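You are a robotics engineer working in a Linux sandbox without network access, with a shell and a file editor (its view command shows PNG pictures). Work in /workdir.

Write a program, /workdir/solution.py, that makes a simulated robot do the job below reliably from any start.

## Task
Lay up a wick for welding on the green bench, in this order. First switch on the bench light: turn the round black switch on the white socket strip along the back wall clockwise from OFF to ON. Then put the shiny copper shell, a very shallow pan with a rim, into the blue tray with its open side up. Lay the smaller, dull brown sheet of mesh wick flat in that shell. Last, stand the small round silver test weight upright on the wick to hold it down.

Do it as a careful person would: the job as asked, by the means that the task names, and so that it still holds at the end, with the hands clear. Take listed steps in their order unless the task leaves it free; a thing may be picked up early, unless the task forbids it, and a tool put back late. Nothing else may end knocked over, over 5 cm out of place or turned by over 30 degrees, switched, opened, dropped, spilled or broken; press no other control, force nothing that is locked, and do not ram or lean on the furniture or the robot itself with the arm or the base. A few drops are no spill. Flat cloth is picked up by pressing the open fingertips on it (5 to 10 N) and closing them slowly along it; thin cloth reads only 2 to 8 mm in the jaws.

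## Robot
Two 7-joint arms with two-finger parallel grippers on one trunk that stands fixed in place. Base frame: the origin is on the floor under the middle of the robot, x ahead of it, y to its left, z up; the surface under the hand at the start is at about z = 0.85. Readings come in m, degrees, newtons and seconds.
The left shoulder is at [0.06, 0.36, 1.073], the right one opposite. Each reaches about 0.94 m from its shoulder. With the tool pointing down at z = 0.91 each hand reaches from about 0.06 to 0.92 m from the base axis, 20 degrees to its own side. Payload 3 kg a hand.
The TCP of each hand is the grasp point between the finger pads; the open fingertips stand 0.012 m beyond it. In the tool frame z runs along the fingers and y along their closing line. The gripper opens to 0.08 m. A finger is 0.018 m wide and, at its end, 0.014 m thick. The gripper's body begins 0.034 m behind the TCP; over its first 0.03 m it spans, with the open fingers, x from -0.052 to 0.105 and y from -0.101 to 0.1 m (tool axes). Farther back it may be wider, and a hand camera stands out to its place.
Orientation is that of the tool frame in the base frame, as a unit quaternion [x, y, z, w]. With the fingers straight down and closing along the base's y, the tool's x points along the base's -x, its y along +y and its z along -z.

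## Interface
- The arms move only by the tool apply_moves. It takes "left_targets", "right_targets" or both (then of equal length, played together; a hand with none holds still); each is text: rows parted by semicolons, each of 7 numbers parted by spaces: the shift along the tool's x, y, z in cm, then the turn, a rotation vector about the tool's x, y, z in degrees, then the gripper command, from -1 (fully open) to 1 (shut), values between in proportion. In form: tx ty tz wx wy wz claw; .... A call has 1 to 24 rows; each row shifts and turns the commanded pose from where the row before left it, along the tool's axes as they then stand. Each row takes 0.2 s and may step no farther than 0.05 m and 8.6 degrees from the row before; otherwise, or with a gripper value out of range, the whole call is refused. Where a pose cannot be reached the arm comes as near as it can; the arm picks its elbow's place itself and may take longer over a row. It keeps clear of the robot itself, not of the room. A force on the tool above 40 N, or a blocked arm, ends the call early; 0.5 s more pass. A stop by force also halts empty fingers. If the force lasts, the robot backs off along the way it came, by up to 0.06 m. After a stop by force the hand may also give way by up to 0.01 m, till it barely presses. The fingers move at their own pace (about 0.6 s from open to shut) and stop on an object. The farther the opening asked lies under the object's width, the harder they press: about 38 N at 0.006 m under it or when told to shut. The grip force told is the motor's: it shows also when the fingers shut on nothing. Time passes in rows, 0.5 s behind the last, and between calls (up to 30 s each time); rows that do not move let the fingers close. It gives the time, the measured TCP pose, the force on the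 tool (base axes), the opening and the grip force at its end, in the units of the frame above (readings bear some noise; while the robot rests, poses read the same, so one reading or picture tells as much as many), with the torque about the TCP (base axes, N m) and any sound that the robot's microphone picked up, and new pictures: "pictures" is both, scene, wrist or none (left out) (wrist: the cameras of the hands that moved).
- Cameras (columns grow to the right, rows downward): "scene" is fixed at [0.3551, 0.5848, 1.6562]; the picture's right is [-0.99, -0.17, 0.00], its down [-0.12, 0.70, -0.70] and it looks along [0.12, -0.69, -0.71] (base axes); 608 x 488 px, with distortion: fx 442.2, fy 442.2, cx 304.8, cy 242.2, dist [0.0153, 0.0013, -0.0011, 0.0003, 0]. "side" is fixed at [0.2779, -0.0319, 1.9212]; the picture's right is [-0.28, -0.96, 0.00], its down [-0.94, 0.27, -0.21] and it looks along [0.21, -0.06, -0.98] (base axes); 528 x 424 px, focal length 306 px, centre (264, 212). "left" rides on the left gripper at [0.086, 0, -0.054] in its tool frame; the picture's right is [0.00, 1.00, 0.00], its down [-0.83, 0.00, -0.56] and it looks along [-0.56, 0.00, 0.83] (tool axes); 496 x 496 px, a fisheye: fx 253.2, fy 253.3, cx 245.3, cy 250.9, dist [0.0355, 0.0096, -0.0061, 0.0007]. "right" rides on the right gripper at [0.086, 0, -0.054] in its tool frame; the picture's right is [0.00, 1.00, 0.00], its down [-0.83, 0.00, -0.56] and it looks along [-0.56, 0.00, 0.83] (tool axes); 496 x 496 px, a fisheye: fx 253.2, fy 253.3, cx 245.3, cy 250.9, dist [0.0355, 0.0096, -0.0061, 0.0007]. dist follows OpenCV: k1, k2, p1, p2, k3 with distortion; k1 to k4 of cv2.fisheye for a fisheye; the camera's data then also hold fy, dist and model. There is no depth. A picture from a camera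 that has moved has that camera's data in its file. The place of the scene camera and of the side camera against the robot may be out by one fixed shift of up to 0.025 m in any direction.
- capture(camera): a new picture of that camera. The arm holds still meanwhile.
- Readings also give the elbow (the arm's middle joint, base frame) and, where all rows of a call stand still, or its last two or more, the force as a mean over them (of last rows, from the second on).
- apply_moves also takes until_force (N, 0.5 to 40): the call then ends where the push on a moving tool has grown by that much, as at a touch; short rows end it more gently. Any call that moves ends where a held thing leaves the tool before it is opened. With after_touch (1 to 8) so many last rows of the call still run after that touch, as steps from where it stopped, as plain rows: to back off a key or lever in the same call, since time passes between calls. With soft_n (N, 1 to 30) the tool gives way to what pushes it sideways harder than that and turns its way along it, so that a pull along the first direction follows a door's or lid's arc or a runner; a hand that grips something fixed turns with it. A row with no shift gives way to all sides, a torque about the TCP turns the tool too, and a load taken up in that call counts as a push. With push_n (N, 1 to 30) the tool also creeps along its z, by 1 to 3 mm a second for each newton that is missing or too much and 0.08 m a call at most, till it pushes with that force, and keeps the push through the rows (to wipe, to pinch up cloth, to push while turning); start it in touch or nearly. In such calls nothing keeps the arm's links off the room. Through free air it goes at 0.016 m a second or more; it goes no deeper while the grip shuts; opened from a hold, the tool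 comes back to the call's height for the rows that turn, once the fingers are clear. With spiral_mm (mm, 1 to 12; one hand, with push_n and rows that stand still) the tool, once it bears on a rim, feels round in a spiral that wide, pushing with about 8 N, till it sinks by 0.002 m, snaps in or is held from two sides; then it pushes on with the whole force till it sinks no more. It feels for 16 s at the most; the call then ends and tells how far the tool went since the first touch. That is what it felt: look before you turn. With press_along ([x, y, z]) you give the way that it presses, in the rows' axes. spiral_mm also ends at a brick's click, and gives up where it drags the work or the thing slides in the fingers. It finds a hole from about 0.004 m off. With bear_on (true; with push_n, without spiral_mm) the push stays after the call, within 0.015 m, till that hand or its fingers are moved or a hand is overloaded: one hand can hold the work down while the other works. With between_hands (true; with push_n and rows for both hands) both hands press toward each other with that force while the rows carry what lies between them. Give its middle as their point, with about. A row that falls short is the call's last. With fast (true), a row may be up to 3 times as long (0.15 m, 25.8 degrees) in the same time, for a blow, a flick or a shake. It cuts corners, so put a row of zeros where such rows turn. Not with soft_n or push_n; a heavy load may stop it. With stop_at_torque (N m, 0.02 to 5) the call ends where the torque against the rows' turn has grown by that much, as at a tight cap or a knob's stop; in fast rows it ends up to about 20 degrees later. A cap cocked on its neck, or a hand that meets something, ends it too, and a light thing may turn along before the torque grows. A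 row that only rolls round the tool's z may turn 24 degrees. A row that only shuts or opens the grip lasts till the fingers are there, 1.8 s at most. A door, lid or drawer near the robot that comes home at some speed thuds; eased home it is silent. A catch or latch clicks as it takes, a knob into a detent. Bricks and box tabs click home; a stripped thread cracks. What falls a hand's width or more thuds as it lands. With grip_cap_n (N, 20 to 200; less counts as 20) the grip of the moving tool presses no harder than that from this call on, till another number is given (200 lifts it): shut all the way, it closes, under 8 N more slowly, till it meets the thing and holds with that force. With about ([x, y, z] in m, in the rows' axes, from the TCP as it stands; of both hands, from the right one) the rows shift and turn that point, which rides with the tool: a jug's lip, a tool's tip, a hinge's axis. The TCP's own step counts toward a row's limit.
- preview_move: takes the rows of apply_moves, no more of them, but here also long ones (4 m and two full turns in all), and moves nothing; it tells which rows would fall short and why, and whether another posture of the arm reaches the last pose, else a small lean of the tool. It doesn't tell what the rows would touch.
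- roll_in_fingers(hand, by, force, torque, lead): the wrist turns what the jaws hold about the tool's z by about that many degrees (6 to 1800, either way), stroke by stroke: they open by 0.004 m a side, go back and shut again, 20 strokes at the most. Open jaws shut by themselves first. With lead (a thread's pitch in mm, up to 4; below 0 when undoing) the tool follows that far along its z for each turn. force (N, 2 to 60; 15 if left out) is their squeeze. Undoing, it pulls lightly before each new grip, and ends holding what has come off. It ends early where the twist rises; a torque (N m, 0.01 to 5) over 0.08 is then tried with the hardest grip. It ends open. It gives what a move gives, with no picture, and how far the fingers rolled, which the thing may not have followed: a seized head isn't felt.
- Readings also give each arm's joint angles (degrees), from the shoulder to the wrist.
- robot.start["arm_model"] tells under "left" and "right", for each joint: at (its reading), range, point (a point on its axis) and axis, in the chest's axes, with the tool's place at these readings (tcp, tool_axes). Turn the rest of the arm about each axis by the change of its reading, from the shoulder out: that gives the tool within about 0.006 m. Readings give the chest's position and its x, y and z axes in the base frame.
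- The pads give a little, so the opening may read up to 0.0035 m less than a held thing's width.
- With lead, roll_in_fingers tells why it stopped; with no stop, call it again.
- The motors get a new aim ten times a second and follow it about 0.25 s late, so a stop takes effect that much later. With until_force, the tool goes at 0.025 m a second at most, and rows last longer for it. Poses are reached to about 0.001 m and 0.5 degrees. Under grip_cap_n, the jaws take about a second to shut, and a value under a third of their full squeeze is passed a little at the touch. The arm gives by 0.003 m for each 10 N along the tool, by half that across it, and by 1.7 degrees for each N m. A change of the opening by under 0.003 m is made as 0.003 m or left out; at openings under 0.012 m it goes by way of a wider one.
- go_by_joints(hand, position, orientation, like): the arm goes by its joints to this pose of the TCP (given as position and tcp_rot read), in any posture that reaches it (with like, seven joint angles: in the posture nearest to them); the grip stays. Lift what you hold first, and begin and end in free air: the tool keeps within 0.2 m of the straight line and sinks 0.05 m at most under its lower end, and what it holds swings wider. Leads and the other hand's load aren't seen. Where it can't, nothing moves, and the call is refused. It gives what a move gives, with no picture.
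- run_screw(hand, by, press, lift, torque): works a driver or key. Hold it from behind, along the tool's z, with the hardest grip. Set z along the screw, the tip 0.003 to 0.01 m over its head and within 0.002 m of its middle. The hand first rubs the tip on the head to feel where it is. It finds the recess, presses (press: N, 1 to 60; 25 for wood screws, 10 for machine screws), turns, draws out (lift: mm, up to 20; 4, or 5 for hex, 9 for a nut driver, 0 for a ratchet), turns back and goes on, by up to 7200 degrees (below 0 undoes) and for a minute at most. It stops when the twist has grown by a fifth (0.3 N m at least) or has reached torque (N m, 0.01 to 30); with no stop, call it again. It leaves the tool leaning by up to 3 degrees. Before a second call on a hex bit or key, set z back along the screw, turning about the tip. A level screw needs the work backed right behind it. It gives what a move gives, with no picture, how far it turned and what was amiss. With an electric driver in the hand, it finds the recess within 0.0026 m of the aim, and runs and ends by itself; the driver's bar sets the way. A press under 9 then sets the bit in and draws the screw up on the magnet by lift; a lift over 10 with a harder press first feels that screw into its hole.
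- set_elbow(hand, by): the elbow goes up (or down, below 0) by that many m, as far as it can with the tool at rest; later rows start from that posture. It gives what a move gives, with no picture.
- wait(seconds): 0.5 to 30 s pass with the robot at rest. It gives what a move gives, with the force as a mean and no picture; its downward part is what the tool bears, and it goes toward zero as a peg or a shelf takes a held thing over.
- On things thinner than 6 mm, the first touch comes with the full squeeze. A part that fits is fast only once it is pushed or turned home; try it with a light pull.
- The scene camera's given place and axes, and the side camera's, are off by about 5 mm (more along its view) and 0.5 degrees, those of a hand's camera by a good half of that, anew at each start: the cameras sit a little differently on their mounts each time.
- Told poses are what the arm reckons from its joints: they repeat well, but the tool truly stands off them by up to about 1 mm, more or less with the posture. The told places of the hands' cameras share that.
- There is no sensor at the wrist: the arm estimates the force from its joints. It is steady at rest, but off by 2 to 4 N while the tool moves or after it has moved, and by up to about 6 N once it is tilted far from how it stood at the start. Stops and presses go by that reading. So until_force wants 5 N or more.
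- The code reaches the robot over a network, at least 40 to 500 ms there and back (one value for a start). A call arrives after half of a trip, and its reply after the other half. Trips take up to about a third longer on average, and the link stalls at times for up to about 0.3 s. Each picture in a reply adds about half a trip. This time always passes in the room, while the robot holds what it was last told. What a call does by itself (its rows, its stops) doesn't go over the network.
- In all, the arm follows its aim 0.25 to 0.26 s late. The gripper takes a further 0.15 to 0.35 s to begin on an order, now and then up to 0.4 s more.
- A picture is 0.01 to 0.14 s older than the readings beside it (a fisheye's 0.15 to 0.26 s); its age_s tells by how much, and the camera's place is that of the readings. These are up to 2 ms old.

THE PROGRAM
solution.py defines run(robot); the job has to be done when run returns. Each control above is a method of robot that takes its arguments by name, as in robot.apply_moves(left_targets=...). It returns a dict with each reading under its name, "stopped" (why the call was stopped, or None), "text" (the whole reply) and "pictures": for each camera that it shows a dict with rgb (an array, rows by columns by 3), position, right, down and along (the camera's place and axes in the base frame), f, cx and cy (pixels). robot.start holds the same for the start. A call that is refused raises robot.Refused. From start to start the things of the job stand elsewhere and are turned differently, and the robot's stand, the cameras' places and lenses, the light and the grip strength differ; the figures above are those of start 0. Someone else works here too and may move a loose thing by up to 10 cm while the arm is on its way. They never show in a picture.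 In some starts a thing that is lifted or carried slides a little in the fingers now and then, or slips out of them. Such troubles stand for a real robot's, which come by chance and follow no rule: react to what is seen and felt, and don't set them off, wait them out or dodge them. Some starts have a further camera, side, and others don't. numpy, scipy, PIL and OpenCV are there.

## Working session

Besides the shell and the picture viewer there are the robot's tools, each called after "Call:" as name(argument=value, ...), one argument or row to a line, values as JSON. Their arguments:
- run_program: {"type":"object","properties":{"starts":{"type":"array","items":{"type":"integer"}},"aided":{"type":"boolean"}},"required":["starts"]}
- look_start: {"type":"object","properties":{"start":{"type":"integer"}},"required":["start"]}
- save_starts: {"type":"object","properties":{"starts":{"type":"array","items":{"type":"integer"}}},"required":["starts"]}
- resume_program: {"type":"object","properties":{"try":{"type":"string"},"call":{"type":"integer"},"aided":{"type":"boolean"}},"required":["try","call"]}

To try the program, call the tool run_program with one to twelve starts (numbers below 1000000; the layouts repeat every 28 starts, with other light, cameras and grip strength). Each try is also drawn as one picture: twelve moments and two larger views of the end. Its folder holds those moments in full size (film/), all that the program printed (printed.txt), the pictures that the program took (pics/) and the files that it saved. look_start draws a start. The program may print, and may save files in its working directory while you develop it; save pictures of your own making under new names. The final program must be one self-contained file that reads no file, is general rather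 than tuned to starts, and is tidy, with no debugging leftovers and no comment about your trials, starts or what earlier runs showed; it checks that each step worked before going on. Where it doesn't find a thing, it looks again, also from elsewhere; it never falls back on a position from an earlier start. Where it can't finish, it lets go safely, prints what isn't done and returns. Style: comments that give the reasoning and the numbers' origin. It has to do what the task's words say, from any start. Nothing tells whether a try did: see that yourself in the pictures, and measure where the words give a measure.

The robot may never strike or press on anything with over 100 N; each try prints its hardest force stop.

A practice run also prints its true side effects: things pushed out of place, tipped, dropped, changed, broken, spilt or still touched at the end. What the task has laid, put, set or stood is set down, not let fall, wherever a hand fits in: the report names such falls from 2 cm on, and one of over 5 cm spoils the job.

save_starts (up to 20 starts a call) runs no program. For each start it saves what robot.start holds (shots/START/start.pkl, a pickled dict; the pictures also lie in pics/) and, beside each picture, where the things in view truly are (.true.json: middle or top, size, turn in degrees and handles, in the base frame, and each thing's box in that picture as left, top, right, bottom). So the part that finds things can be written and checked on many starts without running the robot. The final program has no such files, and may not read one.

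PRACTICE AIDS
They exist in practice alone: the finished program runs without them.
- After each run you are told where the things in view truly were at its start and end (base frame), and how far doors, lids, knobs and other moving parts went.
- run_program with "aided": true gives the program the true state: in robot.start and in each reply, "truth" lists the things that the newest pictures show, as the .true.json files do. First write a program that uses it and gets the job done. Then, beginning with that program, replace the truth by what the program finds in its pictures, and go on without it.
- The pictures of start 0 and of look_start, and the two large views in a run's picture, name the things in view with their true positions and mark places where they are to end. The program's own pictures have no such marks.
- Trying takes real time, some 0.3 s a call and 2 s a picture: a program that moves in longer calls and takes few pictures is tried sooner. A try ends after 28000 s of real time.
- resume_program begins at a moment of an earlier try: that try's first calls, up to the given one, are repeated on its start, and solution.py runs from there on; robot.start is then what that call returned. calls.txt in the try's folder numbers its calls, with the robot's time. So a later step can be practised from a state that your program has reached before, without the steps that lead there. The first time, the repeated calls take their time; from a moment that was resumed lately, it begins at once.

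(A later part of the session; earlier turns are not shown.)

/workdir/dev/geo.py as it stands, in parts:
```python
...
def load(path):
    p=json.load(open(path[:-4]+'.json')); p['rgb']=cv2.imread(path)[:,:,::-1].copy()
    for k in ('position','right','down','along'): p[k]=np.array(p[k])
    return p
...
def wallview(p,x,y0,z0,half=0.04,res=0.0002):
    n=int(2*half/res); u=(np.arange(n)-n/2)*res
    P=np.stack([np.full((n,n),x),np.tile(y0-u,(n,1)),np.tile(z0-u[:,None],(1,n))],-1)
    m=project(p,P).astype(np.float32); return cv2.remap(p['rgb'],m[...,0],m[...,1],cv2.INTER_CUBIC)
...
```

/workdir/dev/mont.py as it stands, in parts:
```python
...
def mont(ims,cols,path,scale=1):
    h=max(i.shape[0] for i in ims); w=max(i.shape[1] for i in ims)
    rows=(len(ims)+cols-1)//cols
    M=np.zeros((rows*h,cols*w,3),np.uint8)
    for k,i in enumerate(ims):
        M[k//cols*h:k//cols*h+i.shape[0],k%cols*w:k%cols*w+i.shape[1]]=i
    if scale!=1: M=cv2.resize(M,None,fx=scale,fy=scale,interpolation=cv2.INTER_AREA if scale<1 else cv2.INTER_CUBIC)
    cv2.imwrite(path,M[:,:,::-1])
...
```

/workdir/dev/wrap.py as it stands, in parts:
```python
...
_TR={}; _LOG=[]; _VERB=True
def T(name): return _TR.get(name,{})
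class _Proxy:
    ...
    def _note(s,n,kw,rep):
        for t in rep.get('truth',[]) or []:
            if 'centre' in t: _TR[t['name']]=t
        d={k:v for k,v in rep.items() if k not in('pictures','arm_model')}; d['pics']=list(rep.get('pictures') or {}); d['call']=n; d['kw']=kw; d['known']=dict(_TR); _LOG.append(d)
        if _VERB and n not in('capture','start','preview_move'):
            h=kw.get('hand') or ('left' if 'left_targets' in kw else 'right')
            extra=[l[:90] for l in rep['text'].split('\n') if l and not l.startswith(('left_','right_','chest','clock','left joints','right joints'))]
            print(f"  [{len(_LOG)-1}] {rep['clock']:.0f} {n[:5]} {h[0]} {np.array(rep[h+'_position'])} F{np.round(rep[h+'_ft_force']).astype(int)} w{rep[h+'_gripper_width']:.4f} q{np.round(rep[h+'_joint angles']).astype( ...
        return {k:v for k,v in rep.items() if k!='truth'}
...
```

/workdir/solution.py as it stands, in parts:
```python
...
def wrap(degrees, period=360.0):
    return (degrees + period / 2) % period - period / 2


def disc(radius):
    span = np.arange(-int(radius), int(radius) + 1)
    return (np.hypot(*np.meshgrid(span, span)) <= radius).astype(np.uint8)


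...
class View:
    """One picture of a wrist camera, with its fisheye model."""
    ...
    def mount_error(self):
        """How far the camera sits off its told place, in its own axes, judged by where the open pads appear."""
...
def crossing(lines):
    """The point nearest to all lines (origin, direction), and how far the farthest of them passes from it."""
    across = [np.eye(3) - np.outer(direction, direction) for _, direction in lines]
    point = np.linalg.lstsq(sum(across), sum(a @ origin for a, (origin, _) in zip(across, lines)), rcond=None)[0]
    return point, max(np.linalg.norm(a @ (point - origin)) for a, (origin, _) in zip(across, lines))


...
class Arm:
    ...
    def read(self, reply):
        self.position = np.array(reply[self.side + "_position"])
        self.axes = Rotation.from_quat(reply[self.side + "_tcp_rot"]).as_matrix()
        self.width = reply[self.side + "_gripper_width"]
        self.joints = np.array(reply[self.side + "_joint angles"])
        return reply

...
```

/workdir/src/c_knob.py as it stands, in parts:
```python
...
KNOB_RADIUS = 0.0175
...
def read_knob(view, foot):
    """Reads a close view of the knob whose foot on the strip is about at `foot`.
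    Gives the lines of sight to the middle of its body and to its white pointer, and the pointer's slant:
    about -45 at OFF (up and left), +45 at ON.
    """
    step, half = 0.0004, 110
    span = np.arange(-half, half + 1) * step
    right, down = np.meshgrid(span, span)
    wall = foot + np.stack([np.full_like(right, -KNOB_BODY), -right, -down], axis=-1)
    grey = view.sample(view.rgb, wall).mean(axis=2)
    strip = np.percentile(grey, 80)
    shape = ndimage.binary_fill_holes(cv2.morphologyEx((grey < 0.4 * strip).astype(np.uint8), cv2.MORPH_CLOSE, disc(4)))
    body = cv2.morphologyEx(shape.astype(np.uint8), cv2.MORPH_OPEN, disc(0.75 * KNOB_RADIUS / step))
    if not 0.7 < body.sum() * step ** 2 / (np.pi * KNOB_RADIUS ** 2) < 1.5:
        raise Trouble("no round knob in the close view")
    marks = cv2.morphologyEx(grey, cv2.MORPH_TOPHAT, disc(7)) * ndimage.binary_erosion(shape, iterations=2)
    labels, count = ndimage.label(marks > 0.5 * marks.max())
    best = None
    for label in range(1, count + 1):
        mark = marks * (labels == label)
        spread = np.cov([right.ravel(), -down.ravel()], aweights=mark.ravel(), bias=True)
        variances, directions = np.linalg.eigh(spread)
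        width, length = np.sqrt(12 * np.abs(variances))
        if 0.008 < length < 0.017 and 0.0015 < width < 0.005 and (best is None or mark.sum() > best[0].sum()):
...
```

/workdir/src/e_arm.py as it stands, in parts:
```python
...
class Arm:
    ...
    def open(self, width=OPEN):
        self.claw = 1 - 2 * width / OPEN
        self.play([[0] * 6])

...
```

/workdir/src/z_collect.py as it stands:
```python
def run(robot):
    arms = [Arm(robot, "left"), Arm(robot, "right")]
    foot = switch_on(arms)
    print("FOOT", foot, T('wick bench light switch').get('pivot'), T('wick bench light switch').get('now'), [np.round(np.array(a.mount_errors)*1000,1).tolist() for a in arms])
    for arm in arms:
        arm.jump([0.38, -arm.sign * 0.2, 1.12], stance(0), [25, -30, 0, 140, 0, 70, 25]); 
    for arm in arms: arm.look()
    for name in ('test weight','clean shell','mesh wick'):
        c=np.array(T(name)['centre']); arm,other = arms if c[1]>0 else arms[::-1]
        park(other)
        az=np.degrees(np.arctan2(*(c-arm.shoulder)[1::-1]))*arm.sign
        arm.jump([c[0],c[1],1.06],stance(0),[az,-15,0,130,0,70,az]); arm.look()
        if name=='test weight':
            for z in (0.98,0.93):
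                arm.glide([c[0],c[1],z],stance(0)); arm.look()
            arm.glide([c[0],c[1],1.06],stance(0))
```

Call:
run_program(
  starts=[0,2,6,21],
  aided=true,
)

```text
start 0: the program crashed; ended at 69 s after 57 calls; force stops 0; side effects: none; picture: runs/009_start0/film.png
truly, at the start (base frame, m): wick bench light switch middle [0.929, -0.02, 1.05], turned to 0.0 degrees (shut 0.0, open 90.0); clean shell middle [0.401, -0.214, 0.852], turned 152.0 degrees; wick tray top [0.47, 0.019, 0.854], turned -115.0 degrees; mesh wick middle [0.272, 0.112, 0.851], turned 158.0 degrees; test weight middle [0.303, 0.026, 0.872], turned -126.0 degrees; spot welder ram middle [0.635, -0.45, 1.049], slid to -0.0 (shut 0.0, open 0.04); spot welder lever middle [0.673, -0.501, 1.172], turned to -0.0 degrees (shut 0.0, open 75.0); spot welder power switch middle [0.548, -0.22, 0.91], turned to 0.0 degrees (shut 0.0, open 90.0); wick tray middle [0.47, 0.019, 0.864], turned -115.0 degrees
truly, at the end (base frame, m): wick bench light switch middle [0.929, -0.02, 1.05], turned to 0.0 degrees (shut 0.0, open 90.0); clean shell middle [0.401, -0.214, 0.852], turned 152.0 degrees; wick tray top [0.47, 0.019, 0.854], turned -115.0 degrees; mesh wick middle [0.272, 0.112, 0.851], turned 158.0 degrees; test weight middle [0.303, 0.026, 0.872], turned -126.0 degrees; spot welder ram middle [0.635, -0.45, 1.049], slid to -0.0 (shut 0.0, open 0.04); spot welder lever middle [0.673, -0.501, 1.172], turned to -0.0 degrees (shut 0.0, open 75.0); spot welder power switch middle [0.548, -0.22, 0.91], turned to 0.0 degrees (shut 0.0, open 90.0); mesh roll middle [0.76, 0.12, 1.6], turned -91.0 degrees; wick tray middle [0.47, 0.019, 0.864], turned -115.0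 degrees; mesh roll middle [0.76, 0.016, 1.6], turned -90.0 degrees
truly, parts that move: wick bench light switch turns from 0 (shut) to 90 (open) degrees: 0 at the start, 0 to 0 on the way, 0 at the end; spot welder ram slides from 0 (shut) to 40 (open) mm: -0 at the start, -0 to -0 on the way, -0 at the end; spot welder lever turns from 0 (shut) to 75 (open) degrees: -0 at the start, -0 to -0 on the way, -0 at the end; spot welder power switch turns from 0 (shut) to 90 (open) degrees: 0 at the start, 0 to 0 on the way, 0 at the end
28] 36 go_by l [ 0.767  -0.0303  1.1707] F[ 1  0 -2] w0.0799 q[ 60  31 -41  90 -48   8  74]
  [30] 38 go_by l [0.8372 0.0297 1.1245] F[ 2  0 -2] w0.0799 q[ 43  39 -32  81 -51   2  73]
  [32] 40 go_by l [ 0.8566 -0.0281  1.1041] F[ 3  0 -1] w0.0799 q[ 40  48 -26  67 -45   9  68]
At the switch: no round knob in the close view
  [34] 41 apply l [ 0.8567 -0.0279  1.1041] F[ 3  0 -1] w0.0799 q[ 40  48 -26  67 -45   9  68]
  [35] 43 go_by l [0.5496 0.2003 1.2496] F[ 1 -1 -3] w0.0799 q[ 18 -20   2 119  -7  61  22]
  [36] 45 go_by l [0.4795 0.1399 1.3   ] F[ 2  0 -3] w0.0799 q[ 30 -35   0 133 -17  45  26]
  [38] 47 go_by r [ 0.4799 -0.1402  1.2998] F[-2  0  1] w0.0799 q[ 30 -35   1 133 -17  45  26]
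  [40] 49 go_by r [ 0.3597 -0.4004  1.2203] F[ 0 -2  0] w0.0799 q[ -5 -46  -2 137  -1  89  -7]
  [41] 52 go_by l [ 0.7671 -0.0284  1.1709] F[ 2  1 -2] w0.0799 q[ 60  31 -42  90 -49   8  74]
  [43] 53 go_by l [0.8371 0.0289 1.1246] F[ 2  1 -2] w0.0799 q[ 43  39 -31  81 -51   3  72]
  [45] 55 go_by l [ 0.857  -0.027   1.1046] F[ 1  1 -2] w0.0799 q[ 40  48 -25  67 -45  10  68]
At the switch: no round knob in the close view
  [47] 56 apply l [ 0.857  -0.0269  1.1034] F[ 1  1 -2] w0.0799 q[ 40  48 -25  68 -45   9  68]
  [48] 59 go_by l [0.55   0.2005 1.2496] F[2 1 0] w0.0799 q[ 18 -20   2 119  -7  62  22]
  [49] 60 go_by r [ 0.3599 -0.4002  1.2201] F[ 0 -1  1] w0.0799 q[ -5 -46  -2 137  -1  89  -7]
  [50] 62 go_by l [ 0.7662 -0.0303  1.1704] F[ 2  0 -2] w0.0799 q[ 60  31 -42  90 -48   8  74]
  [52] 64 go_by l [0.8359 0.0291 1.1244] F[ 1  0 -1] w0.0799 q[ 44  39 -32  81 -51   2  73]
  [54] 65 go_by l [ 0.8563 -0.0255  1.1032] F[ 2  2 -3] w0.0799 q[ 41  48 -26  68 -45   9  69]
At the switch: no round knob in the close view
  [56] 66 apply l [ 0.856  -0.026   1.1031] F[ 2  2 -3] w0.0799 q[ 41  48 -26  68 -45   8  69]
  [57] 69 go_by l [0.5499 0.1999 1.25  ] F[ 2  0 -2] w0.0799 q[ 18 -19   2 119  -7  62  22]
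Traceback (most recent call last):
  File "solution.py", line 388, in run
    try: _run(_Proxy(robot))
         ~~~~^^^^^^^^^^^^^^^
  File "solution.py", line 351, in run
    foot = switch_on(arms)
  File "solution.py", line 342, in switch_on
    raise Trouble("the light switch could not be turned on")
<run_path>.Trouble: the light switch could not be turned on

start 2: the program ran to its end; ended at 60 s after 43 calls; force stops 0; side effects: none; picture: runs/009_start2/film.png
truly, at the start (base frame, m): wick bench light switch middle [0.929, 0.03, 1.05], turned to 0.0 degrees (shut 0.0, open 90.0); clean shell middle [0.4, -0.141, 0.852], turned -108.0 degrees; wick tray top [0.496, 0.205, 0.854], turned 44.0 degrees; mesh wick middle [0.436, -0.006, 0.851], turned -177.0 degrees; test weight middle [0.291, 0.099, 0.872], turned 86.0 degrees; spot welder lever middle [0.673, -0.451, 1.172], turned to -0.0 degrees (shut 0.0, open 75.0); spot welder ram middle [0.635, -0.4, 1.049], slid to -0.0 (shut 0.0, open 0.04); spot welder power switch middle [0.548, -0.17, 0.91], turned to 0.0 degrees (shut 0.0, open 90.0); wick tray middle [0.496, 0.205, 0.864], turned 44.0 degrees; mesh roll middle [0.76, -0.042, 1.6], turned -87.0 degrees
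truly, at the end (base frame, m): wick bench light switch middle [0.929, 0.03, 1.05], turned to 90.0 degrees (shut 0.0, open 90.0); clean shell middle [0.4, -0.141, 0.852], turned -108.0 degrees; wick tray top [0.496, 0.205, 0.854], turned 44.0 degrees; mesh wick middle [0.436, -0.006, 0.851], turned -177.0 degrees; test weight middle [0.291, 0.099, 0.872], turned 86.0 degrees; spot welder power switch middle [0.548, -0.17, 0.91], turned to 0.0 degrees (shut 0.0, open 90.0); wick tray middle [0.496, 0.205, 0.864], turned 44.0 degrees; wick bench shells drawer middle [0.437, 0.074, 0.638], slid to 0.0 (shut 0.0, open 0.384); spot welder ram middle [0.635, -0.4, 1.049], slid to -0.0 (shut 0.0, open 0.04)
truly, parts that move: wick bench light switch turns from 0 (shut) to 90 (open) degrees: 0 at the start, 0 to 90 on the way, 90 at the end; spot welder lever turns from 0 (shut) to 75 (open) degrees: -0 at the start, -0 to -0 on the way, -0 at the end; spot welder ram slides from 0 (shut) to 40 (open) mm: -0 at the start, -0 to -0 on the way, -0 at the end; spot welder power switch turns from 0 (shut) to 90 (open) degrees: 0 at the start, 0 to 0 on the way, 0 at the end; wick bench shells drawer slides from 0 (shut) to 384 (open) mm: 0 at the start, 0 to 0 on the way, 0 at the end
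y l [0.8497 0.0248 1.1061] F[0 3 0] w0.0800 q[ 41  43 -30  77 -50   2  73]
  [12] 13 apply l [0.8495 0.0243 1.1056] F[0 3 0] w0.0264 q[ 41  43 -31  77 -50   2  73]
  [13] 16 go_by l [0.8538 0.0396 1.1043] F[ 1  1 -1] w0.0264 q[ 60  70 -80  76 -42 -25 -29]
  [14] 18 go_by l [0.8916 0.0336 1.0561] F[ 1  1 -2] w0.0264 q[ 50  74 -74  62 -40 -19 -30]
  [15] 20 apply l [0.912  0.0303 1.0516] F[-1  1 -1] w0.0264 q[ 41  72 -61  51 -44 -12 -35]
  [16] 22 apply l [0.9122 0.0307 1.0507] F[-7  5 -1] w0.0092 q[ 42  73 -62  51 -44 -12 -35]
  [17] 28 apply l [0.9132 0.0322 1.0508] F[-5  8 -1] w0.0128 q[  36   69  -48   43  -74   -6 -110] heard: click
  [18] 30 apply l [0.9133 0.0322 1.0509] F[ 0  1 -1] w0.0256 q[  36   69  -48   43  -74   -6 -110]
  [19] 31 apply l [0.8979 0.0323 1.0577] F[ 1  1 -2] w0.0256 q[ 42  70 -62  45 -84 -11 -90]
  [20] 33 apply l [0.8787 0.0365 1.1023] F[ 1 -1 -2] w0.0256 q[  45   69  -72   41 -105  -17  -61]
  [21] 35 go_by l [0.8446 0.0416 1.1262] F[ 2  1 -1] w0.0256 q[ 61  65 -78  79 -44 -24 -77]
  [22] 39 go_by l [0.8584 0.0184 1.1048] F[-1  1 -1] w0.0256 q[ 40  44 -29  74 -46   3  68]
  [24] 41 apply l [0.8579 0.0191 1.1039] F[ 0  0 -1] w0.0800 q[ 40  44 -29  75 -46   3  69]
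  [25] 44 go_by l [0.5494 0.1997 1.2498] F[ 0  1 -2] w0.0800 q[ 17 -19   3 119  -6  62  22]
FOOT [0.9431 0.0281 1.049 ] [0.94, 0.03, 1.05] 90.0 [[[-0.5, 0.5, 3.2], [-0.4, 0.4, 3.1], [-0.3, 0.5, 3.3], [-0.3, 0.5, 3.6], [-0.4, 0.5, 3.7]], [[0.8, 2.9, -0.5], [0.7, 2.9, -0.2]]]
  [26] 45 go_by l [0.3794 0.1999 1.1204] F[ 0  0 -1] w0.0800 q[ 24 -36   2 146   1  70  26]
  [27] 47 go_by r [ 0.3801 -0.2004  1.1194] F[ 2 -3  0] w0.0800 q[ 25 -36   2 146   1  70  26]
  [30] 49 go_by r [ 0.3595 -0.3996  1.2197] F[ 2  0 -1] w0.0800 q[ -6 -46  -1 137  -1  89  -7]
  [31] 50 go_by l [0.2912 0.0987 1.0603] F[0 1 0] w0.0800 q[ 32 -37  15 154  10  62  40]
  [33] 52 apply l [0.2905 0.1001 0.9801] F[ 0 -1  0] w0.0800 q[ 32 -29  17 161  12  47  40]
  [35] 53 apply l [0.2909 0.0989 0.9293] F[ 0  1 -1] w0.0800 q[ 32 -21  19 164  12  37  40]
  [37] 54 apply l [0.291  0.0981 1.0605] F[-2 -1 -1] w0.0800 q[ 32 -37  16 154  10  62  40]
  [38] 56 go_by l [0.3596 0.3999 1.2201] F[0 0 0] w0.0800 q[ -5 -46  -2 137  -1  89  -6]
  [39] 58 go_by r [ 0.3998 -0.1407  1.0595] F[ 2 -3 -1] w0.0800 q[ 24 -24   8 145   3  59  30]
  [41] 59 go_by l [0.3599 0.3999 1.22  ] F[0 1 0] w0.0800 q[ -5 -46  -2 137  -1  89  -6]
  [42] 60 go_by r [ 0.4362 -0.0058  1.06  ] F[ 0 -2 -1] w0.0800 q[ 40  -5   3 126   0  59  43]

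start 6: the program ran to its end; ended at 60 s after 43 calls; force stops 0; side effects: none; picture: runs/009_start6/film.png
truly, at the start (base frame, m): wick bench light switch middle [0.929, -0.07, 1.05], turned to 0.0 degrees (shut 0.0, open 90.0); clean shell middle [0.413, -0.42, 0.852], turned -160.0 degrees; wick tray top [0.509, 0.025, 0.854], turned 2.0 degrees; mesh wick middle [0.424, -0.189, 0.851], turned -129.0 degrees; test weight middle [0.339, 0.199, 0.872], turned -168.0 degrees; spot welder power switch middle [0.548, -0.27, 0.91], turned to 0.0 degrees (shut 0.0, open 90.0); spot welder ram middle [0.635, -0.5, 1.049], slid to -0.0 (shut 0.0, open 0.04); spot welder lever middle [0.674, -0.551, 1.172], turned to -0.0 degrees (shut 0.0, open 75.0); wick tray middle [0.509, 0.025, 0.864], turned 2.0 degrees; mesh roll middle [0.76, -0.034, 1.6], turned -90.0 degrees
truly, at the end (base frame, m): wick bench light switch middle [0.929, -0.07, 1.05], turned to 90.0 degrees (shut 0.0, open 90.0); clean shell middle [0.413, -0.42, 0.852], turned -160.0 degrees; wick tray top [0.509, 0.025, 0.854], turned 2.0 degrees; mesh wick middle [0.424, -0.189, 0.851], turned -129.0 degrees; test weight middle [0.339, 0.199, 0.872], turned -168.0 degrees; spot welder power switch middle [0.548, -0.27, 0.91], turned to 0.0 degrees (shut 0.0, open 90.0); wick tray middle [0.509, 0.025, 0.864], turned 2.0 degrees; spot welder ram middle [0.635, -0.5, 1.049], slid to -0.0 (shut 0.0, open 0.04); contact thermometer middle [0.375, 0.714, 0.862], turned 70.0 degrees
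truly, parts that move: wick bench light switch turns from 0 (shut) to 90 (open) degrees: 0 at the start, 0 to 90 on the way, 90 at the end; spot welder power switch turns from 0 (shut) to 90 (open) degrees: 0 at the start, 0 to 0 on the way, 0 at the end; spot welder ram slides from 0 (shut) to 40 (open) mm: -0 at the start, -0 to -0 on the way, -0 at the end; spot welder lever turns from 0 (shut) to 75 (open) degrees: -0 at the start, -0 to -0 on the way, -0 at the end; wick bench shells drawer slides from 0 (shut) to 384 (open) mm: 0 at the start, 0 to 0 on the way, 0 at the end
51  1.1046] F[ 1  0 -4] w0.0800 q[ 69  72 -75  78  64  15   5]
  [12] 15 apply r [ 0.8566 -0.0749  1.1046] F[ 1  0 -4] w0.0262 q[ 69  72 -75  78  64  15   5]
  [13] 17 go_by r [ 0.854  -0.0617  1.1134] F[ 2  0 -4] w0.0262 q[ 66  61 -64  84  21   1  -9]
  [14] 18 go_by r [ 0.8911 -0.0651  1.0596] F[ 2  0 -4] w0.0262 q[ 60  74 -67  70  44   5 -21]
  [15] 21 apply r [ 0.9103 -0.0673  1.0525] F[ 2  0 -4] w0.0262 q[ 55  78 -68  63  42   8 -17]
  [16] 23 apply r [ 0.9104 -0.0678  1.0533] F[ 2 -2 -4] w0.0106 q[ 56  78 -69  63  42   8 -17]
  [17] 29 apply r [ 0.9109 -0.0677  1.053 ] F[ 3 -3 -3] w0.0127 q[ 57  86 -80  60  64  13  66] heard: click
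  [18] 31 apply r [ 0.9108 -0.0675  1.053 ] F[ 1  0 -2] w0.0264 q[ 57  86 -79  60  64  13  65]
  [19] 32 apply r [ 0.8961 -0.0658  1.0613] F[ 2  1 -4] w0.0264 q[ 61  84 -78  65  65  12  63]
  [20] 34 apply r [ 0.8775 -0.0637  1.1074] F[ 2 -1 -4] w0.0264 q[ 65  78 -78  71  65  13  59]
  [21] 36 go_by r [ 0.8443 -0.0593  1.137 ] F[ 2  0 -5] w0.0264 q[ 72  75 -81  79  69  14   5]
  [22] 37 go_by r [ 0.8564 -0.0769  1.1035] F[ 2  1 -4] w0.0264 q[ 69  72 -75  78  66  15   4]
  [24] 39 apply r [ 0.8561 -0.077   1.104 ] F[ 2  1 -3] w0.0800 q[ 69  72 -75  78  66  15   4]
  [25] 42 go_by r [ 0.55   -0.2004  1.2505] F[ 0  0 -1] w0.0800 q[ 18 -20   2 119  -7  62  22]
FOOT [ 0.9413 -0.068   1.0488] [0.94, -0.07, 1.05] 90.0 [[[-2.2, -1.3, 2.8], [-2.3, -1.4, 2.8]], [[0.4, -2.3, 4.0], [0.5, -2.4, 4.0], [0.4, -2.4, 4.0], [0.5, -2.5, 4.2], [0.4, -2.5, 4.3]]]
  [26] 44 go_by l [0.3801 0.2    1.1203] F[1 1 0] w0.0800 q[ 24 -36   2 146   1  71  26]
  [27] 46 go_by r [ 0.3797 -0.2003  1.1195] F[ 0 -1  0] w0.0800 q[ 25 -36   2 146   1  70  26]
  [30] 48 go_by r [ 0.3599 -0.4004  1.22  ] F[ 1 -1  0] w0.0800 q[ -6 -46  -2 137  -1  89  -7]
  [31] 49 go_by l [0.3392 0.1987 1.0599] F[1 0 1] w0.0800 q[ 24 -41   5 158   4  64  27]
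  [33] 50 apply l [0.3384 0.1989 0.98  ] F[0 0 1] w0.0800 q[ 24 -34   6 166   5  48  26]
  [35] 52 apply l [0.3392 0.1994 0.9308] F[0 1 1] w0.0800 q[ 24 -26   7 168   5  37  26]
  [37] 54 apply l [0.3383 0.1998 1.0592] F[1 0 1] w0.0800 q[ 24 -42   6 158   4  64  26]
  [38] 55 go_by l [0.3596 0.3998 1.2201] F[ 0  0 -1] w0.0800 q[ -6 -46  -1 137  -1  89  -6]
  [39] 57 go_by r [ 0.4128 -0.4192  1.0599] F[0 0 0] w0.0800 q[-28 -35  18 152  11  62 -19]
  [41] 58 go_by l [0.3596 0.3998 1.2199] F[0 1 0] w0.0800 q[ -6 -46  -1 137  -1  89  -6]
  [42] 60 go_by r [ 0.4244 -0.1892  1.0601] F[0 1 0] w0.0800 q[ 10 -26  14 146   7  59  19]

start 21: the program crashed; ended at 97 s after 63 calls; force stops 0; side effects: none; picture: runs/009_start21/film.png
truly, at the start (base frame, m): wick bench light switch middle [0.979, -0.07, 1.05], turned to 0.0 degrees (shut 0.0, open 90.0); clean shell middle [0.517, -0.286, 0.852], turned -127.0 degrees; wick tray top [0.481, -0.06, 0.854], turned 83.0 degrees; mesh wick middle [0.313, -0.05, 0.851], turned -61.0 degrees; test weight middle [0.324, 0.075, 0.872], turned 168.0 degrees; spot welder lever middle [0.723, -0.551, 1.172], turned to -0.0 degrees (shut 0.0, open 75.0); spot welder ram middle [0.685, -0.5, 1.049], slid to -0.0 (shut 0.0, open 0.04); spot welder power switch middle [0.598, -0.27, 0.91], turned to 0.0 degrees (shut 0.0, open 90.0)
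truly, at the end (base frame, m): wick bench light switch middle [0.979, -0.07, 1.05], turned to 90.0 degrees (shut 0.0, open 90.0); clean shell middle [0.517, -0.286, 0.852], turned -127.0 degrees; wick tray top [0.481, -0.06, 0.854], turned 83.0 degrees; mesh wick middle [0.313, -0.05, 0.851], turned -61.0 degrees; test weight middle [0.324, 0.075, 0.872], turned 168.0 degrees; spot welder power switch middle [0.598, -0.27, 0.91], turned to 0.0 degrees (shut 0.0, open 90.0); spot welder ram middle [0.685, -0.5, 1.049], slid to -0.0 (shut 0.0, open 0.04); spot welder lever middle [0.723, -0.551, 1.172], turned to -0.0 degrees (shut 0.0, open 75.0); wick tray middle [0.481, -0.06, 0.864], turned 83.0 degrees; mesh roll middle [0.81, -0.142, 1.6], turned -87.0 degrees
truly, parts that move: wick bench light switch turns from 0 (shut) to 90 (open) degrees: 0 at the start, 0 to 90 on the way, 90 at the end; spot welder lever turns from 0 (shut) to 75 (open) degrees: -0 at the start, -0 to -0 on the way, -0 at the end; spot welder ram slides from 0 (shut) to 40 (open) mm: -0 at the start, -0 to -0 on the way, -0 at the end; spot welder power switch turns from 0 (shut) to 90 (open) degrees: 0 at the start, 0 to 0 on the way, 0 at the end
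41  25  30]
  [36] 59 go_by r [ 0.5496 -0.2007  1.2499] F[ 1 -2  2] w0.0800 q[ 17 -19   2 119  -7  62  22]
  [37] 59 go_by l [0.3598 0.4003 1.2195] F[-1  0 -1] w0.0800 q[ -5 -46  -1 137  -1  89  -6]
  [38] 64 go_by r [ 0.8151 -0.0754  1.1733] F[ 0 -1  1] w0.0800 q[ 78  67 -82  87  66  19   0]
  [40] 66 go_by r [ 0.8847 -0.0173  1.125 ] F[ 0 -3  2] w0.0800 q[ 61  73 -74  61  43  22  26]
At the switch: no pointer on the knob
  [42] 67 apply r [ 0.8847 -0.0171  1.125 ] F[ 0 -3  1] w0.0800 q[ 61  73 -74  61  43  22  26]
  [43] 70 go_by r [ 0.5493 -0.1999  1.2503] F[ 0 -3  2] w0.0800 q[ 18 -20   2 119  -7  62  22]
  [44] 72 go_by l [0.4798 0.1396 1.3   ] F[-2 -2  0] w0.0800 q[ 30 -35   1 133 -17  45  27]
  [46] 74 go_by r [ 0.48   -0.1403  1.3004] F[0 0 0] w0.0800 q[ 30 -35   0 133 -17  45  26]
  [48] 76 go_by l [0.3601 0.4008 1.2202] F[ 0  0 -1] w0.0800 q[ -6 -46  -2 137  -1  89  -6]
  [49] 80 go_by r [ 0.8172 -0.0754  1.172 ] F[ 1 -1  4] w0.0800 q[ 78  67 -82  86  66  19   1]
  [51] 81 go_by r [ 0.8871 -0.0189  1.1251] F[-2 -3  2] w0.0800 q[ 60  73 -73  60  43  22  26]
At the switch: no pointer on the knob
  [53] 82 apply r [ 0.8871 -0.0188  1.1248] F[-1 -2  2] w0.0800 q[ 60  73 -73  60  44  22  25]
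  [54] 86 go_by r [ 0.5493 -0.2003  1.2503] F[ 3 -3  2] w0.0800 q[ 17 -20   3 119  -7  62  22]
  [55] 86 go_by l [0.3599 0.4    1.2202] F[ 0  0 -2] w0.0800 q[ -5 -46  -2 137  -1  89  -6]
  [56] 90 go_by r [ 0.8168 -0.0751  1.1725] F[ 1 -1  1] w0.0800 q[ 78  67 -82  86  66  19   1]
  [58] 92 go_by r [ 0.8866 -0.0173  1.1235] F[ 0 -2  1] w0.0800 q[ 60  73 -74  60  44  22  26]
  [60] 93 go_by r [ 0.9068 -0.0734  1.1036] F[1 1 1] w0.0800 q[ 55  68 -64  64  37  14  23]
At the switch: no round knob in the close view
  [62] 94 apply r [ 0.9069 -0.0729  1.1038] F[2 0 1] w0.0800 q[ 55  69 -64  64  37  14  23]
  [63] 97 go_by r [ 0.5493 -0.2002  1.2505] F[-1 -1  1] w0.0800 q[ 18 -20   2 119  -7  62  22]
Traceback (most recent call last):
  File "solution.py", line 388, in run
    try: _run(_Proxy(robot))
         ~~~~^^^^^^^^^^^^^^^
  File "solution.py", line 351, in run
    foot = switch_on(arms)
  File "solution.py", line 342, in switch_on
    raise Trouble("the light switch could not be turned on")
<run_path>.Trouble: the light switch could not be turned on
```

```bash
cd /workdir && cat > dev/log.py <<'E'
import pickle,glob,json,cv2,numpy as np,os
def pics(run):
    """yields (entry, side, picture dict) for the wrist pictures that the program took"""
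    L=pickle.load(open(run+'/log.pkl','rb')); out=[]
    for side in ('left','right'):
        fs=sorted(glob.glob(f'{run}/pics/*_{side}.png')); es=[(i,e) for i,e in enumerate(L) if side in e['pics']]
        if len(fs)!=len(es): es=es[len(es)-len(fs):]
        for f,(i,e) in zip(fs,es):
            p=json.load(open(f[:-4]+'.json')); p['rgb']=cv2.imread(f)[:,:,::-1].copy(); p['file']=f; e['i']=i; out.append((i,side,e,p))
    return [o[1:] for o in sorted(out,key=lambda o:o[:2])]
E
cat > dev/t14.py <<'E'
import sys; sys.path[:0]=['.','dev']
from log import pics; from geo import wallview; from mont import mont; import numpy as np, cv2
ims=[]
for r in sys.argv[1:]:
    n=0
    for side,e,p in pics(r):
        if p['position'][0]>0.62:
            for k in ('position','right','down','along'): p[k]=np.array(p[k])
            sw=e['known']['wick bench light switch']['pivot']; n+=1
            if n<=6: ims.append(wallview(p,sw[0]-0.01,sw[1],sw[2],0.044,0.0003))
    while len(ims)%6: ims.append(ims[-1]*0)
mont(ims,6,'dev/m.png')
E
python3 dev/t14.py runs/009_start{0,2,6,21}; head -30 runs/009_start21/printed.txt
```

```text
  [1] 2 go_by l [0.5496 0.1692 1.2503] F[-4 -3  1] w0.0800 q[ 24 -26  -2 134 -13  33  19]
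  [3] 4 go_by r [ 0.5501 -0.17    1.2504] F[ 1 -2  2] w0.0800 q[ 24 -26  -2 134 -13  34  19]
  [5] 7 go_by l [0.3601 0.4005 1.2198] F[1 0 0] w0.0800 q[ -5 -46  -1 137  -1  89  -6]
  [6] 10 go_by r [ 0.8151 -0.0748  1.173 ] F[ 0 -2  2] w0.0800 q[ 78  67 -82  87  65  19   1]
  [8] 12 go_by r [ 0.8855 -0.0182  1.1249] F[0 0 1] w0.0800 q[ 60  73 -73  61  43  21  26]
  [10] 13 go_by r [ 0.9055 -0.0754  1.1041] F[0 0 2] w0.0800 q[ 55  68 -64  65  37  14  23]
  [12] 15 apply r [ 0.9055 -0.0754  1.1039] F[0 0 2] w0.0261 q[ 55  68 -63  65  37  13  22]
  [13] 17 go_by r [ 0.9037 -0.0633  1.1131] F[ 1 -2  3] w0.0261 q[ 58  75 -72  63  48  13 -24]
  [14] 18 go_by r [ 0.9409 -0.0675  1.0587] F[ 1 -1  2] w0.0261 q[ 46  84 -74  45  44  16 -12]
  [15] 21 apply r [ 0.9557 -0.0693  1.0537] F[1 0 2] w0.0261 q[ 32  80 -52  29   3  20   7] right hand out of reach, approached as far as the arm can: row 10 (row 10: the arm is stre
  [16] 22 apply r [ 0.9557 -0.0693  1.0538] F[1 0 2] w0.0097 q[ 32  80 -52  29   3  20   7]
  [17] 28 apply r [ 0.9558 -0.0682  1.0537] F[6 2 3] w0.0113 q[ 32  82 -56  27   9  20  99] heard: click
  [18] 30 apply r [ 0.9557 -0.0683  1.0537] F[ 1 -2  1] w0.0257 q[ 32  82 -56  27   9  20  98]
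  [19] 31 apply r [ 0.9419 -0.0682  1.0611] F[0 0 3] w0.0257 q[ 44  77 -61  48  20  12  92]
  [20] 33 apply r [ 0.9236 -0.0656  1.1073] F[-1  0  0] w0.0257 q[ 49  69 -60  58  20  11  87]
  [21] 36 go_by r [ 0.8939 -0.062   1.136 ] F[ 0 -2  1] w0.0257 q[ 60  70 -70  67  43  12  21]
  [22] 36 go_by r [ 0.9059 -0.0793  1.1033] F[-2  0  2] w0.0257 q[ 55  68 -63  65  37  13  22]
At the switch: no round knob in the close view
  [24] 38 apply r [ 0.906  -0.0792  1.1037] F[-2  0  3] w0.0800 q[ 55  67 -63  65  37  13  22]
  [25] 42 go_by r [ 0.5498 -0.2002  1.2502] F[1 0 2] w0.0800 q[ 17 -19   3 119  -6  62  22]
  [26] 44 go_by l [0.6005 0.2398 1.1999] F[-2 -2  2] w0.0800 q[ 16 -20  -4 136  -3  24   3]
  [28] 46 go_by r [ 0.5996 -0.2395  1.2003] F[ 1 -1  2] w0.0800 q[ 18 -20  -5 136  -4  24   4]
  [30] 49 go_by l [0.359  0.4005 1.2198] F[-2 -1 -1] w0.0800 q[ -5 -46  -1 137  -1  89  -6]
  [31] 52 go_by r [ 0.8364 -0.0703  1.1645] F[ 3 -2  1] w0.0800 q[ 74  68 -80  81  64  19   4]
  [33] 54 go_by r [ 0.9066 -0.0182  1.1188] F[ 0 -2  3] w0.0800 q[ 54  76 -74  50  41  25  30]
At the switch: no pointer on the knob
  [35] 55 apply r [ 0.9065 -0.0181  1.1189] F[ 0 -1  4] w0.0800 q[ 54  76 -73  50  41  25  30]
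  [36] 59 go_by r [ 0.5496 -0.2007  1.2499] F[ 1 -2  2] w0.0800 q[ 17 -19   2 119  -7  62  22]
  [37] 59 go_by l [0.3598 0.4003 1.2195] F[-1  0 -1] w0.0800 q[ -5 -46  -1 137  -1  89  -6]
  [38] 64 go_by r [ 0.8151 -0.0754  1.1733] F[ 0 -1  1] w0.0800 q[ 78  67 -82  87  66  19   0]
```

View /workdir/dev/m.png

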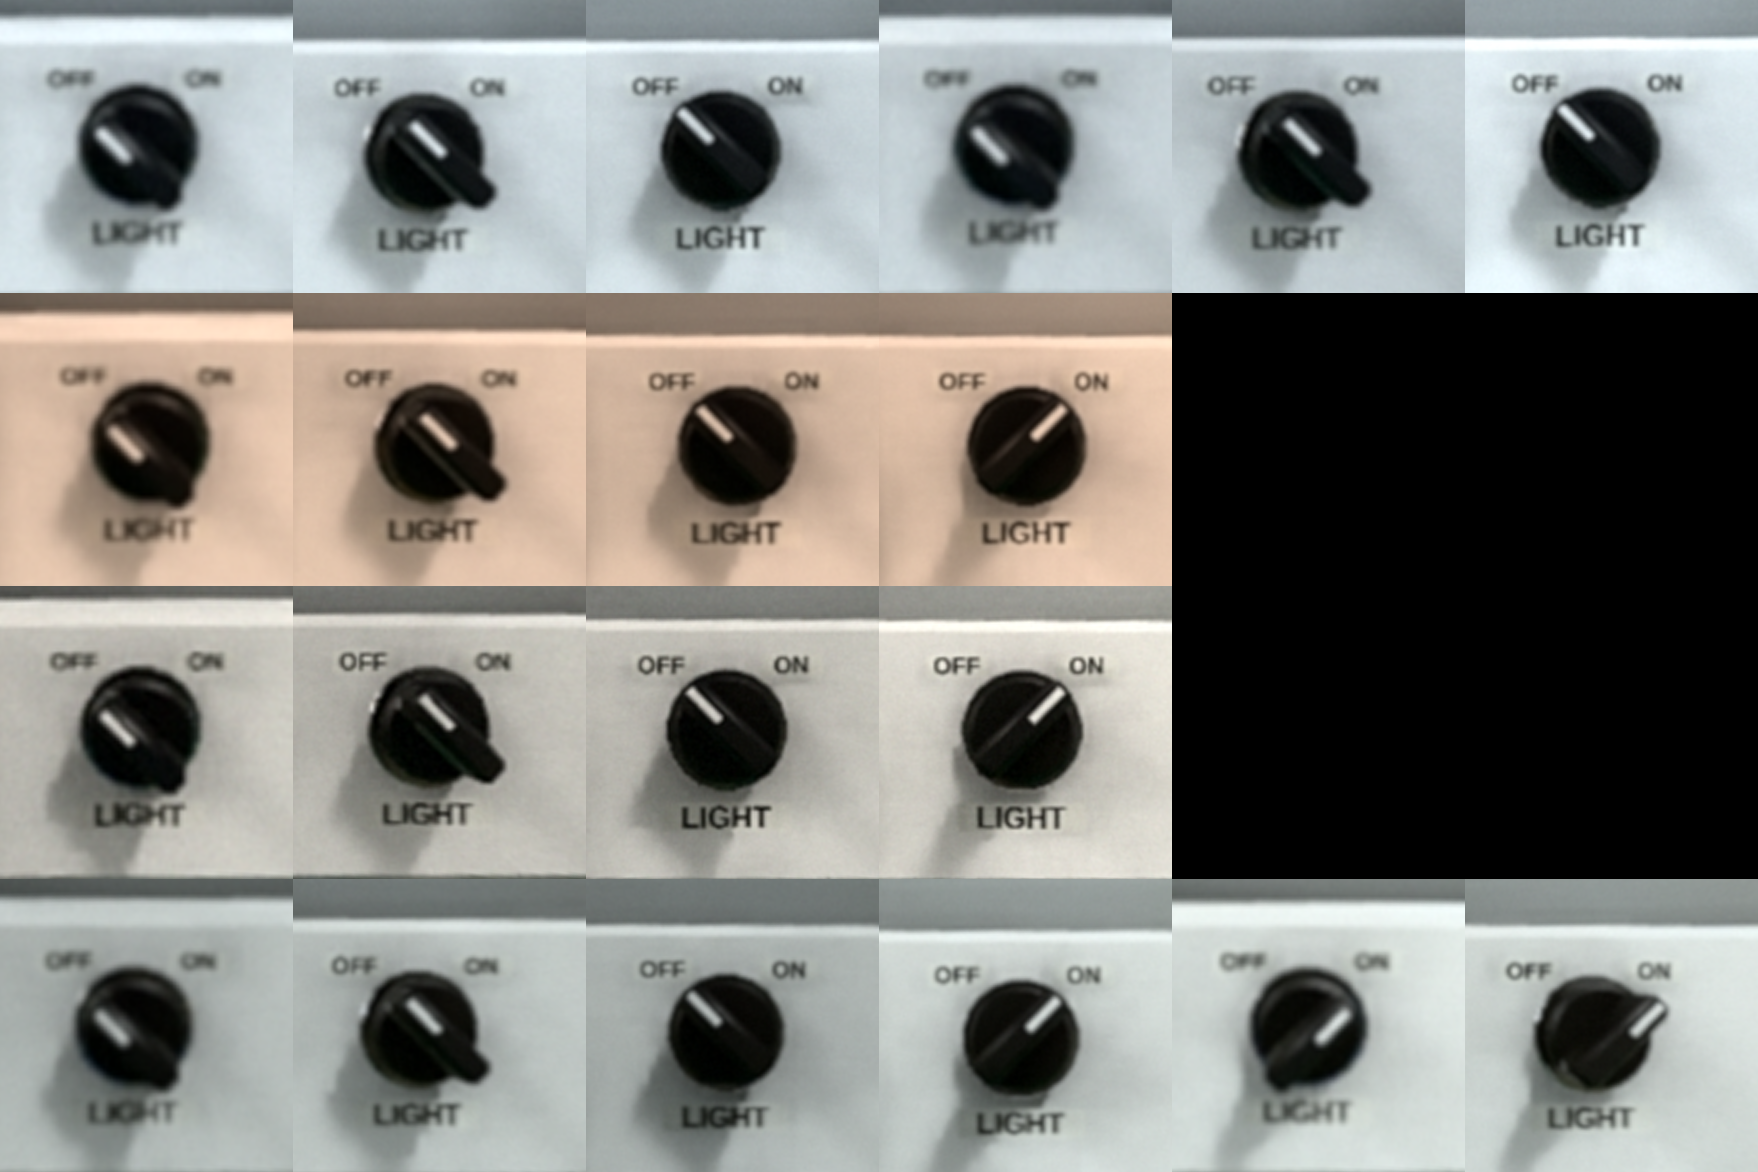

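```bash
cd /workdir && python3 - <<'E'
import re
s=open('src/c_knob.py').read()
a=s.index('    strip = np.percentile(grey, 80)'); b=s.index('    if not 0.7 < body.sum()')
s=s[:a]+'''    dark = cv2.morphologyEx((grey < 0.45 * np.percentile(grey, 80)).astype(np.uint8), cv2.MORPH_OPEN, disc(5))
    outlines = cv2.findContours(dark, cv2.RETR_EXTERNAL, cv2.CHAIN_APPROX_NONE)[0]
    shape = np.zeros_like(dark)
    if outlines:  # the pointer cuts a notch into the outline, which the hull closes
        cv2.fillConvexPoly(shape, cv2.convexHull(max(outlines, key=cv2.contourArea)), 1)
    body = cv2.morphologyEx(shape, cv2.MORPH_OPEN, disc(0.85 * KNOB_RADIUS / step))
'''+s[b:]
s=s.replace("cv2.morphologyEx(grey, cv2.MORPH_TOPHAT, disc(7)) * ndimage.binary_erosion(shape, iterations=2)","cv2.morphologyEx(grey, cv2.MORPH_TOPHAT, disc(8)) * shape")
open('src/c_knob.py','w').write(s)
s=open('dev/wrap.py').read()
s=s.replace('''print(f"  [{len''','''_say(f"  [{len''').replace("def T(name)","_OUT=None\ndef _say(*a):\n    global _OUT\n    _OUT=_OUT or open('trace.txt','w'); _print(*a,file=_OUT,flush=True)\nimport builtins; _print=builtins.print\ndef print(*a): _print(*a); _say('>>',*a)\ndef T(name)")
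open('dev/wrap.py','w').write(s)
E
cat > dev/build.sh <<'E'
cd /workdir; cat src/[a-y]_*.py $1 dev/wrap.py > solution.py; cat src/[a-y]_*.py > dev/prog.py
E
sh dev/build.sh src/z_collect.py
cat > dev/t15.py <<'E'
import sys; sys.path[:0]=['dev']
from log import pics; from prog import *
np.set_printoptions(precision=1,suppress=True)
for r in sys.argv[1:]:
    errs={'left':[],'right':[]}; ptr=[]; out=[]
    for side,e,p in pics(r):
        v=View(p)
        if e[side+'_gripper_width']>0.0795:
            m=v.mount_error()
            if m is not None: errs[side].append(m)
        if errs[side]: v.origin+=v.axes@np.median(errs[side],axis=0)
        if p['position'][0]>0.62 and len(out)<9:
            sw=np.array(e['known']['wick bench light switch']['pivot'])
            try:
                ((o,s),pt),sl=read_knob(v,sw); c=o+s*(sw[0]-0.01-o[0])/s[0]; ptr.append(pt); out.append(f'{(c-sw)[1:]*1000} {sl:.0f}')
                if len(ptr)==3: P,miss=crossing(ptr); out.append(f'PTR {(P-sw)*1000} {miss*1000:.1f}')
            except Trouble as t: out.append(str(t))
    print(r[5:],' | '.join(out))
E
python3 dev/t15.py runs/009_start{0,2,6,21}
```

```text
Traceback (most recent call last):
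  File "/workdir/dev/t15.py", line 8, in <module>
    if e[side+'_gripper_width']>0.0795:
       ~^^^^^^^^^^^^^^^^^^^^^^^
KeyError: 'left_gripper_width'
```

```bash
cd /workdir && python3 - <<'E'
s=open('dev/log.py').read()
s=s.replace("; out=[]\n","; out=[]\n    last={}\n    for e in L:\n        for k,v in last.items(): e.setdefault(k,v)\n        last={k:v for k,v in e.items() if k.startswith(('left_','right_'))}\n",1)
open('dev/log.py','w').write(s)
E
python3 dev/t15.py runs/009_start{0,2,6,21}
cat > dev/t16.py <<'E'
import sys; sys.path[:0]=['dev']
from log import pics; from mont import mont
ims=[]
for r in sys.argv[1:]:
    P=pics(r); ims+=[p['rgb'] for side,e,p in P[-7:]]+[P[1][2]['rgb']*0+P[2][2]['rgb']]
mont(ims,4,'dev/m.png',0.9)
E
python3 dev/t16.py runs/009_start{2,6}
```

```text
009_start0 [-1.6  0.2] -46 | [ 1.3 -3.5] -46 | [-0.4 -2.4] -45 | PTR [-24.9   5.7   4.2] 1.0 | [-0.5  0.1] -44 | [ 2.9 -3. ] -46 | [-0.5 -1.7] -45 | [-1.3 -0.6] -45 | [ 1.6 -1.7] -45
009_start2 [-1.7  0.3] -45 | [ 1.4 -0.8] -45 | [-2.  -1.1] -46 | PTR [-24.9   5.    5.3] 0.4 | [-0.7 -1.2] 45
009_start6 [ 2.  -0.1] -45 | [ 4.1 -0.6] -44 | [ 2.  -1.5] -45 | PTR [-26.5   8.3   5.6] 0.3 | [ 1.5 -1.7] 45
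009_start21 [ 1.4 -0.7] -45 | [ 2.9 -1.7] -44 | [-0.1 -3.3] -46 | PTR [-26.8   6.9   5.1] 1.2 | [-0.4 -4.5] 45 | [ 1.  -0.2] 44 | [ 3.1 -2.2] 40 | [ 1.7 -0.6] 45 | [ 3.8 -0.7] 42
```

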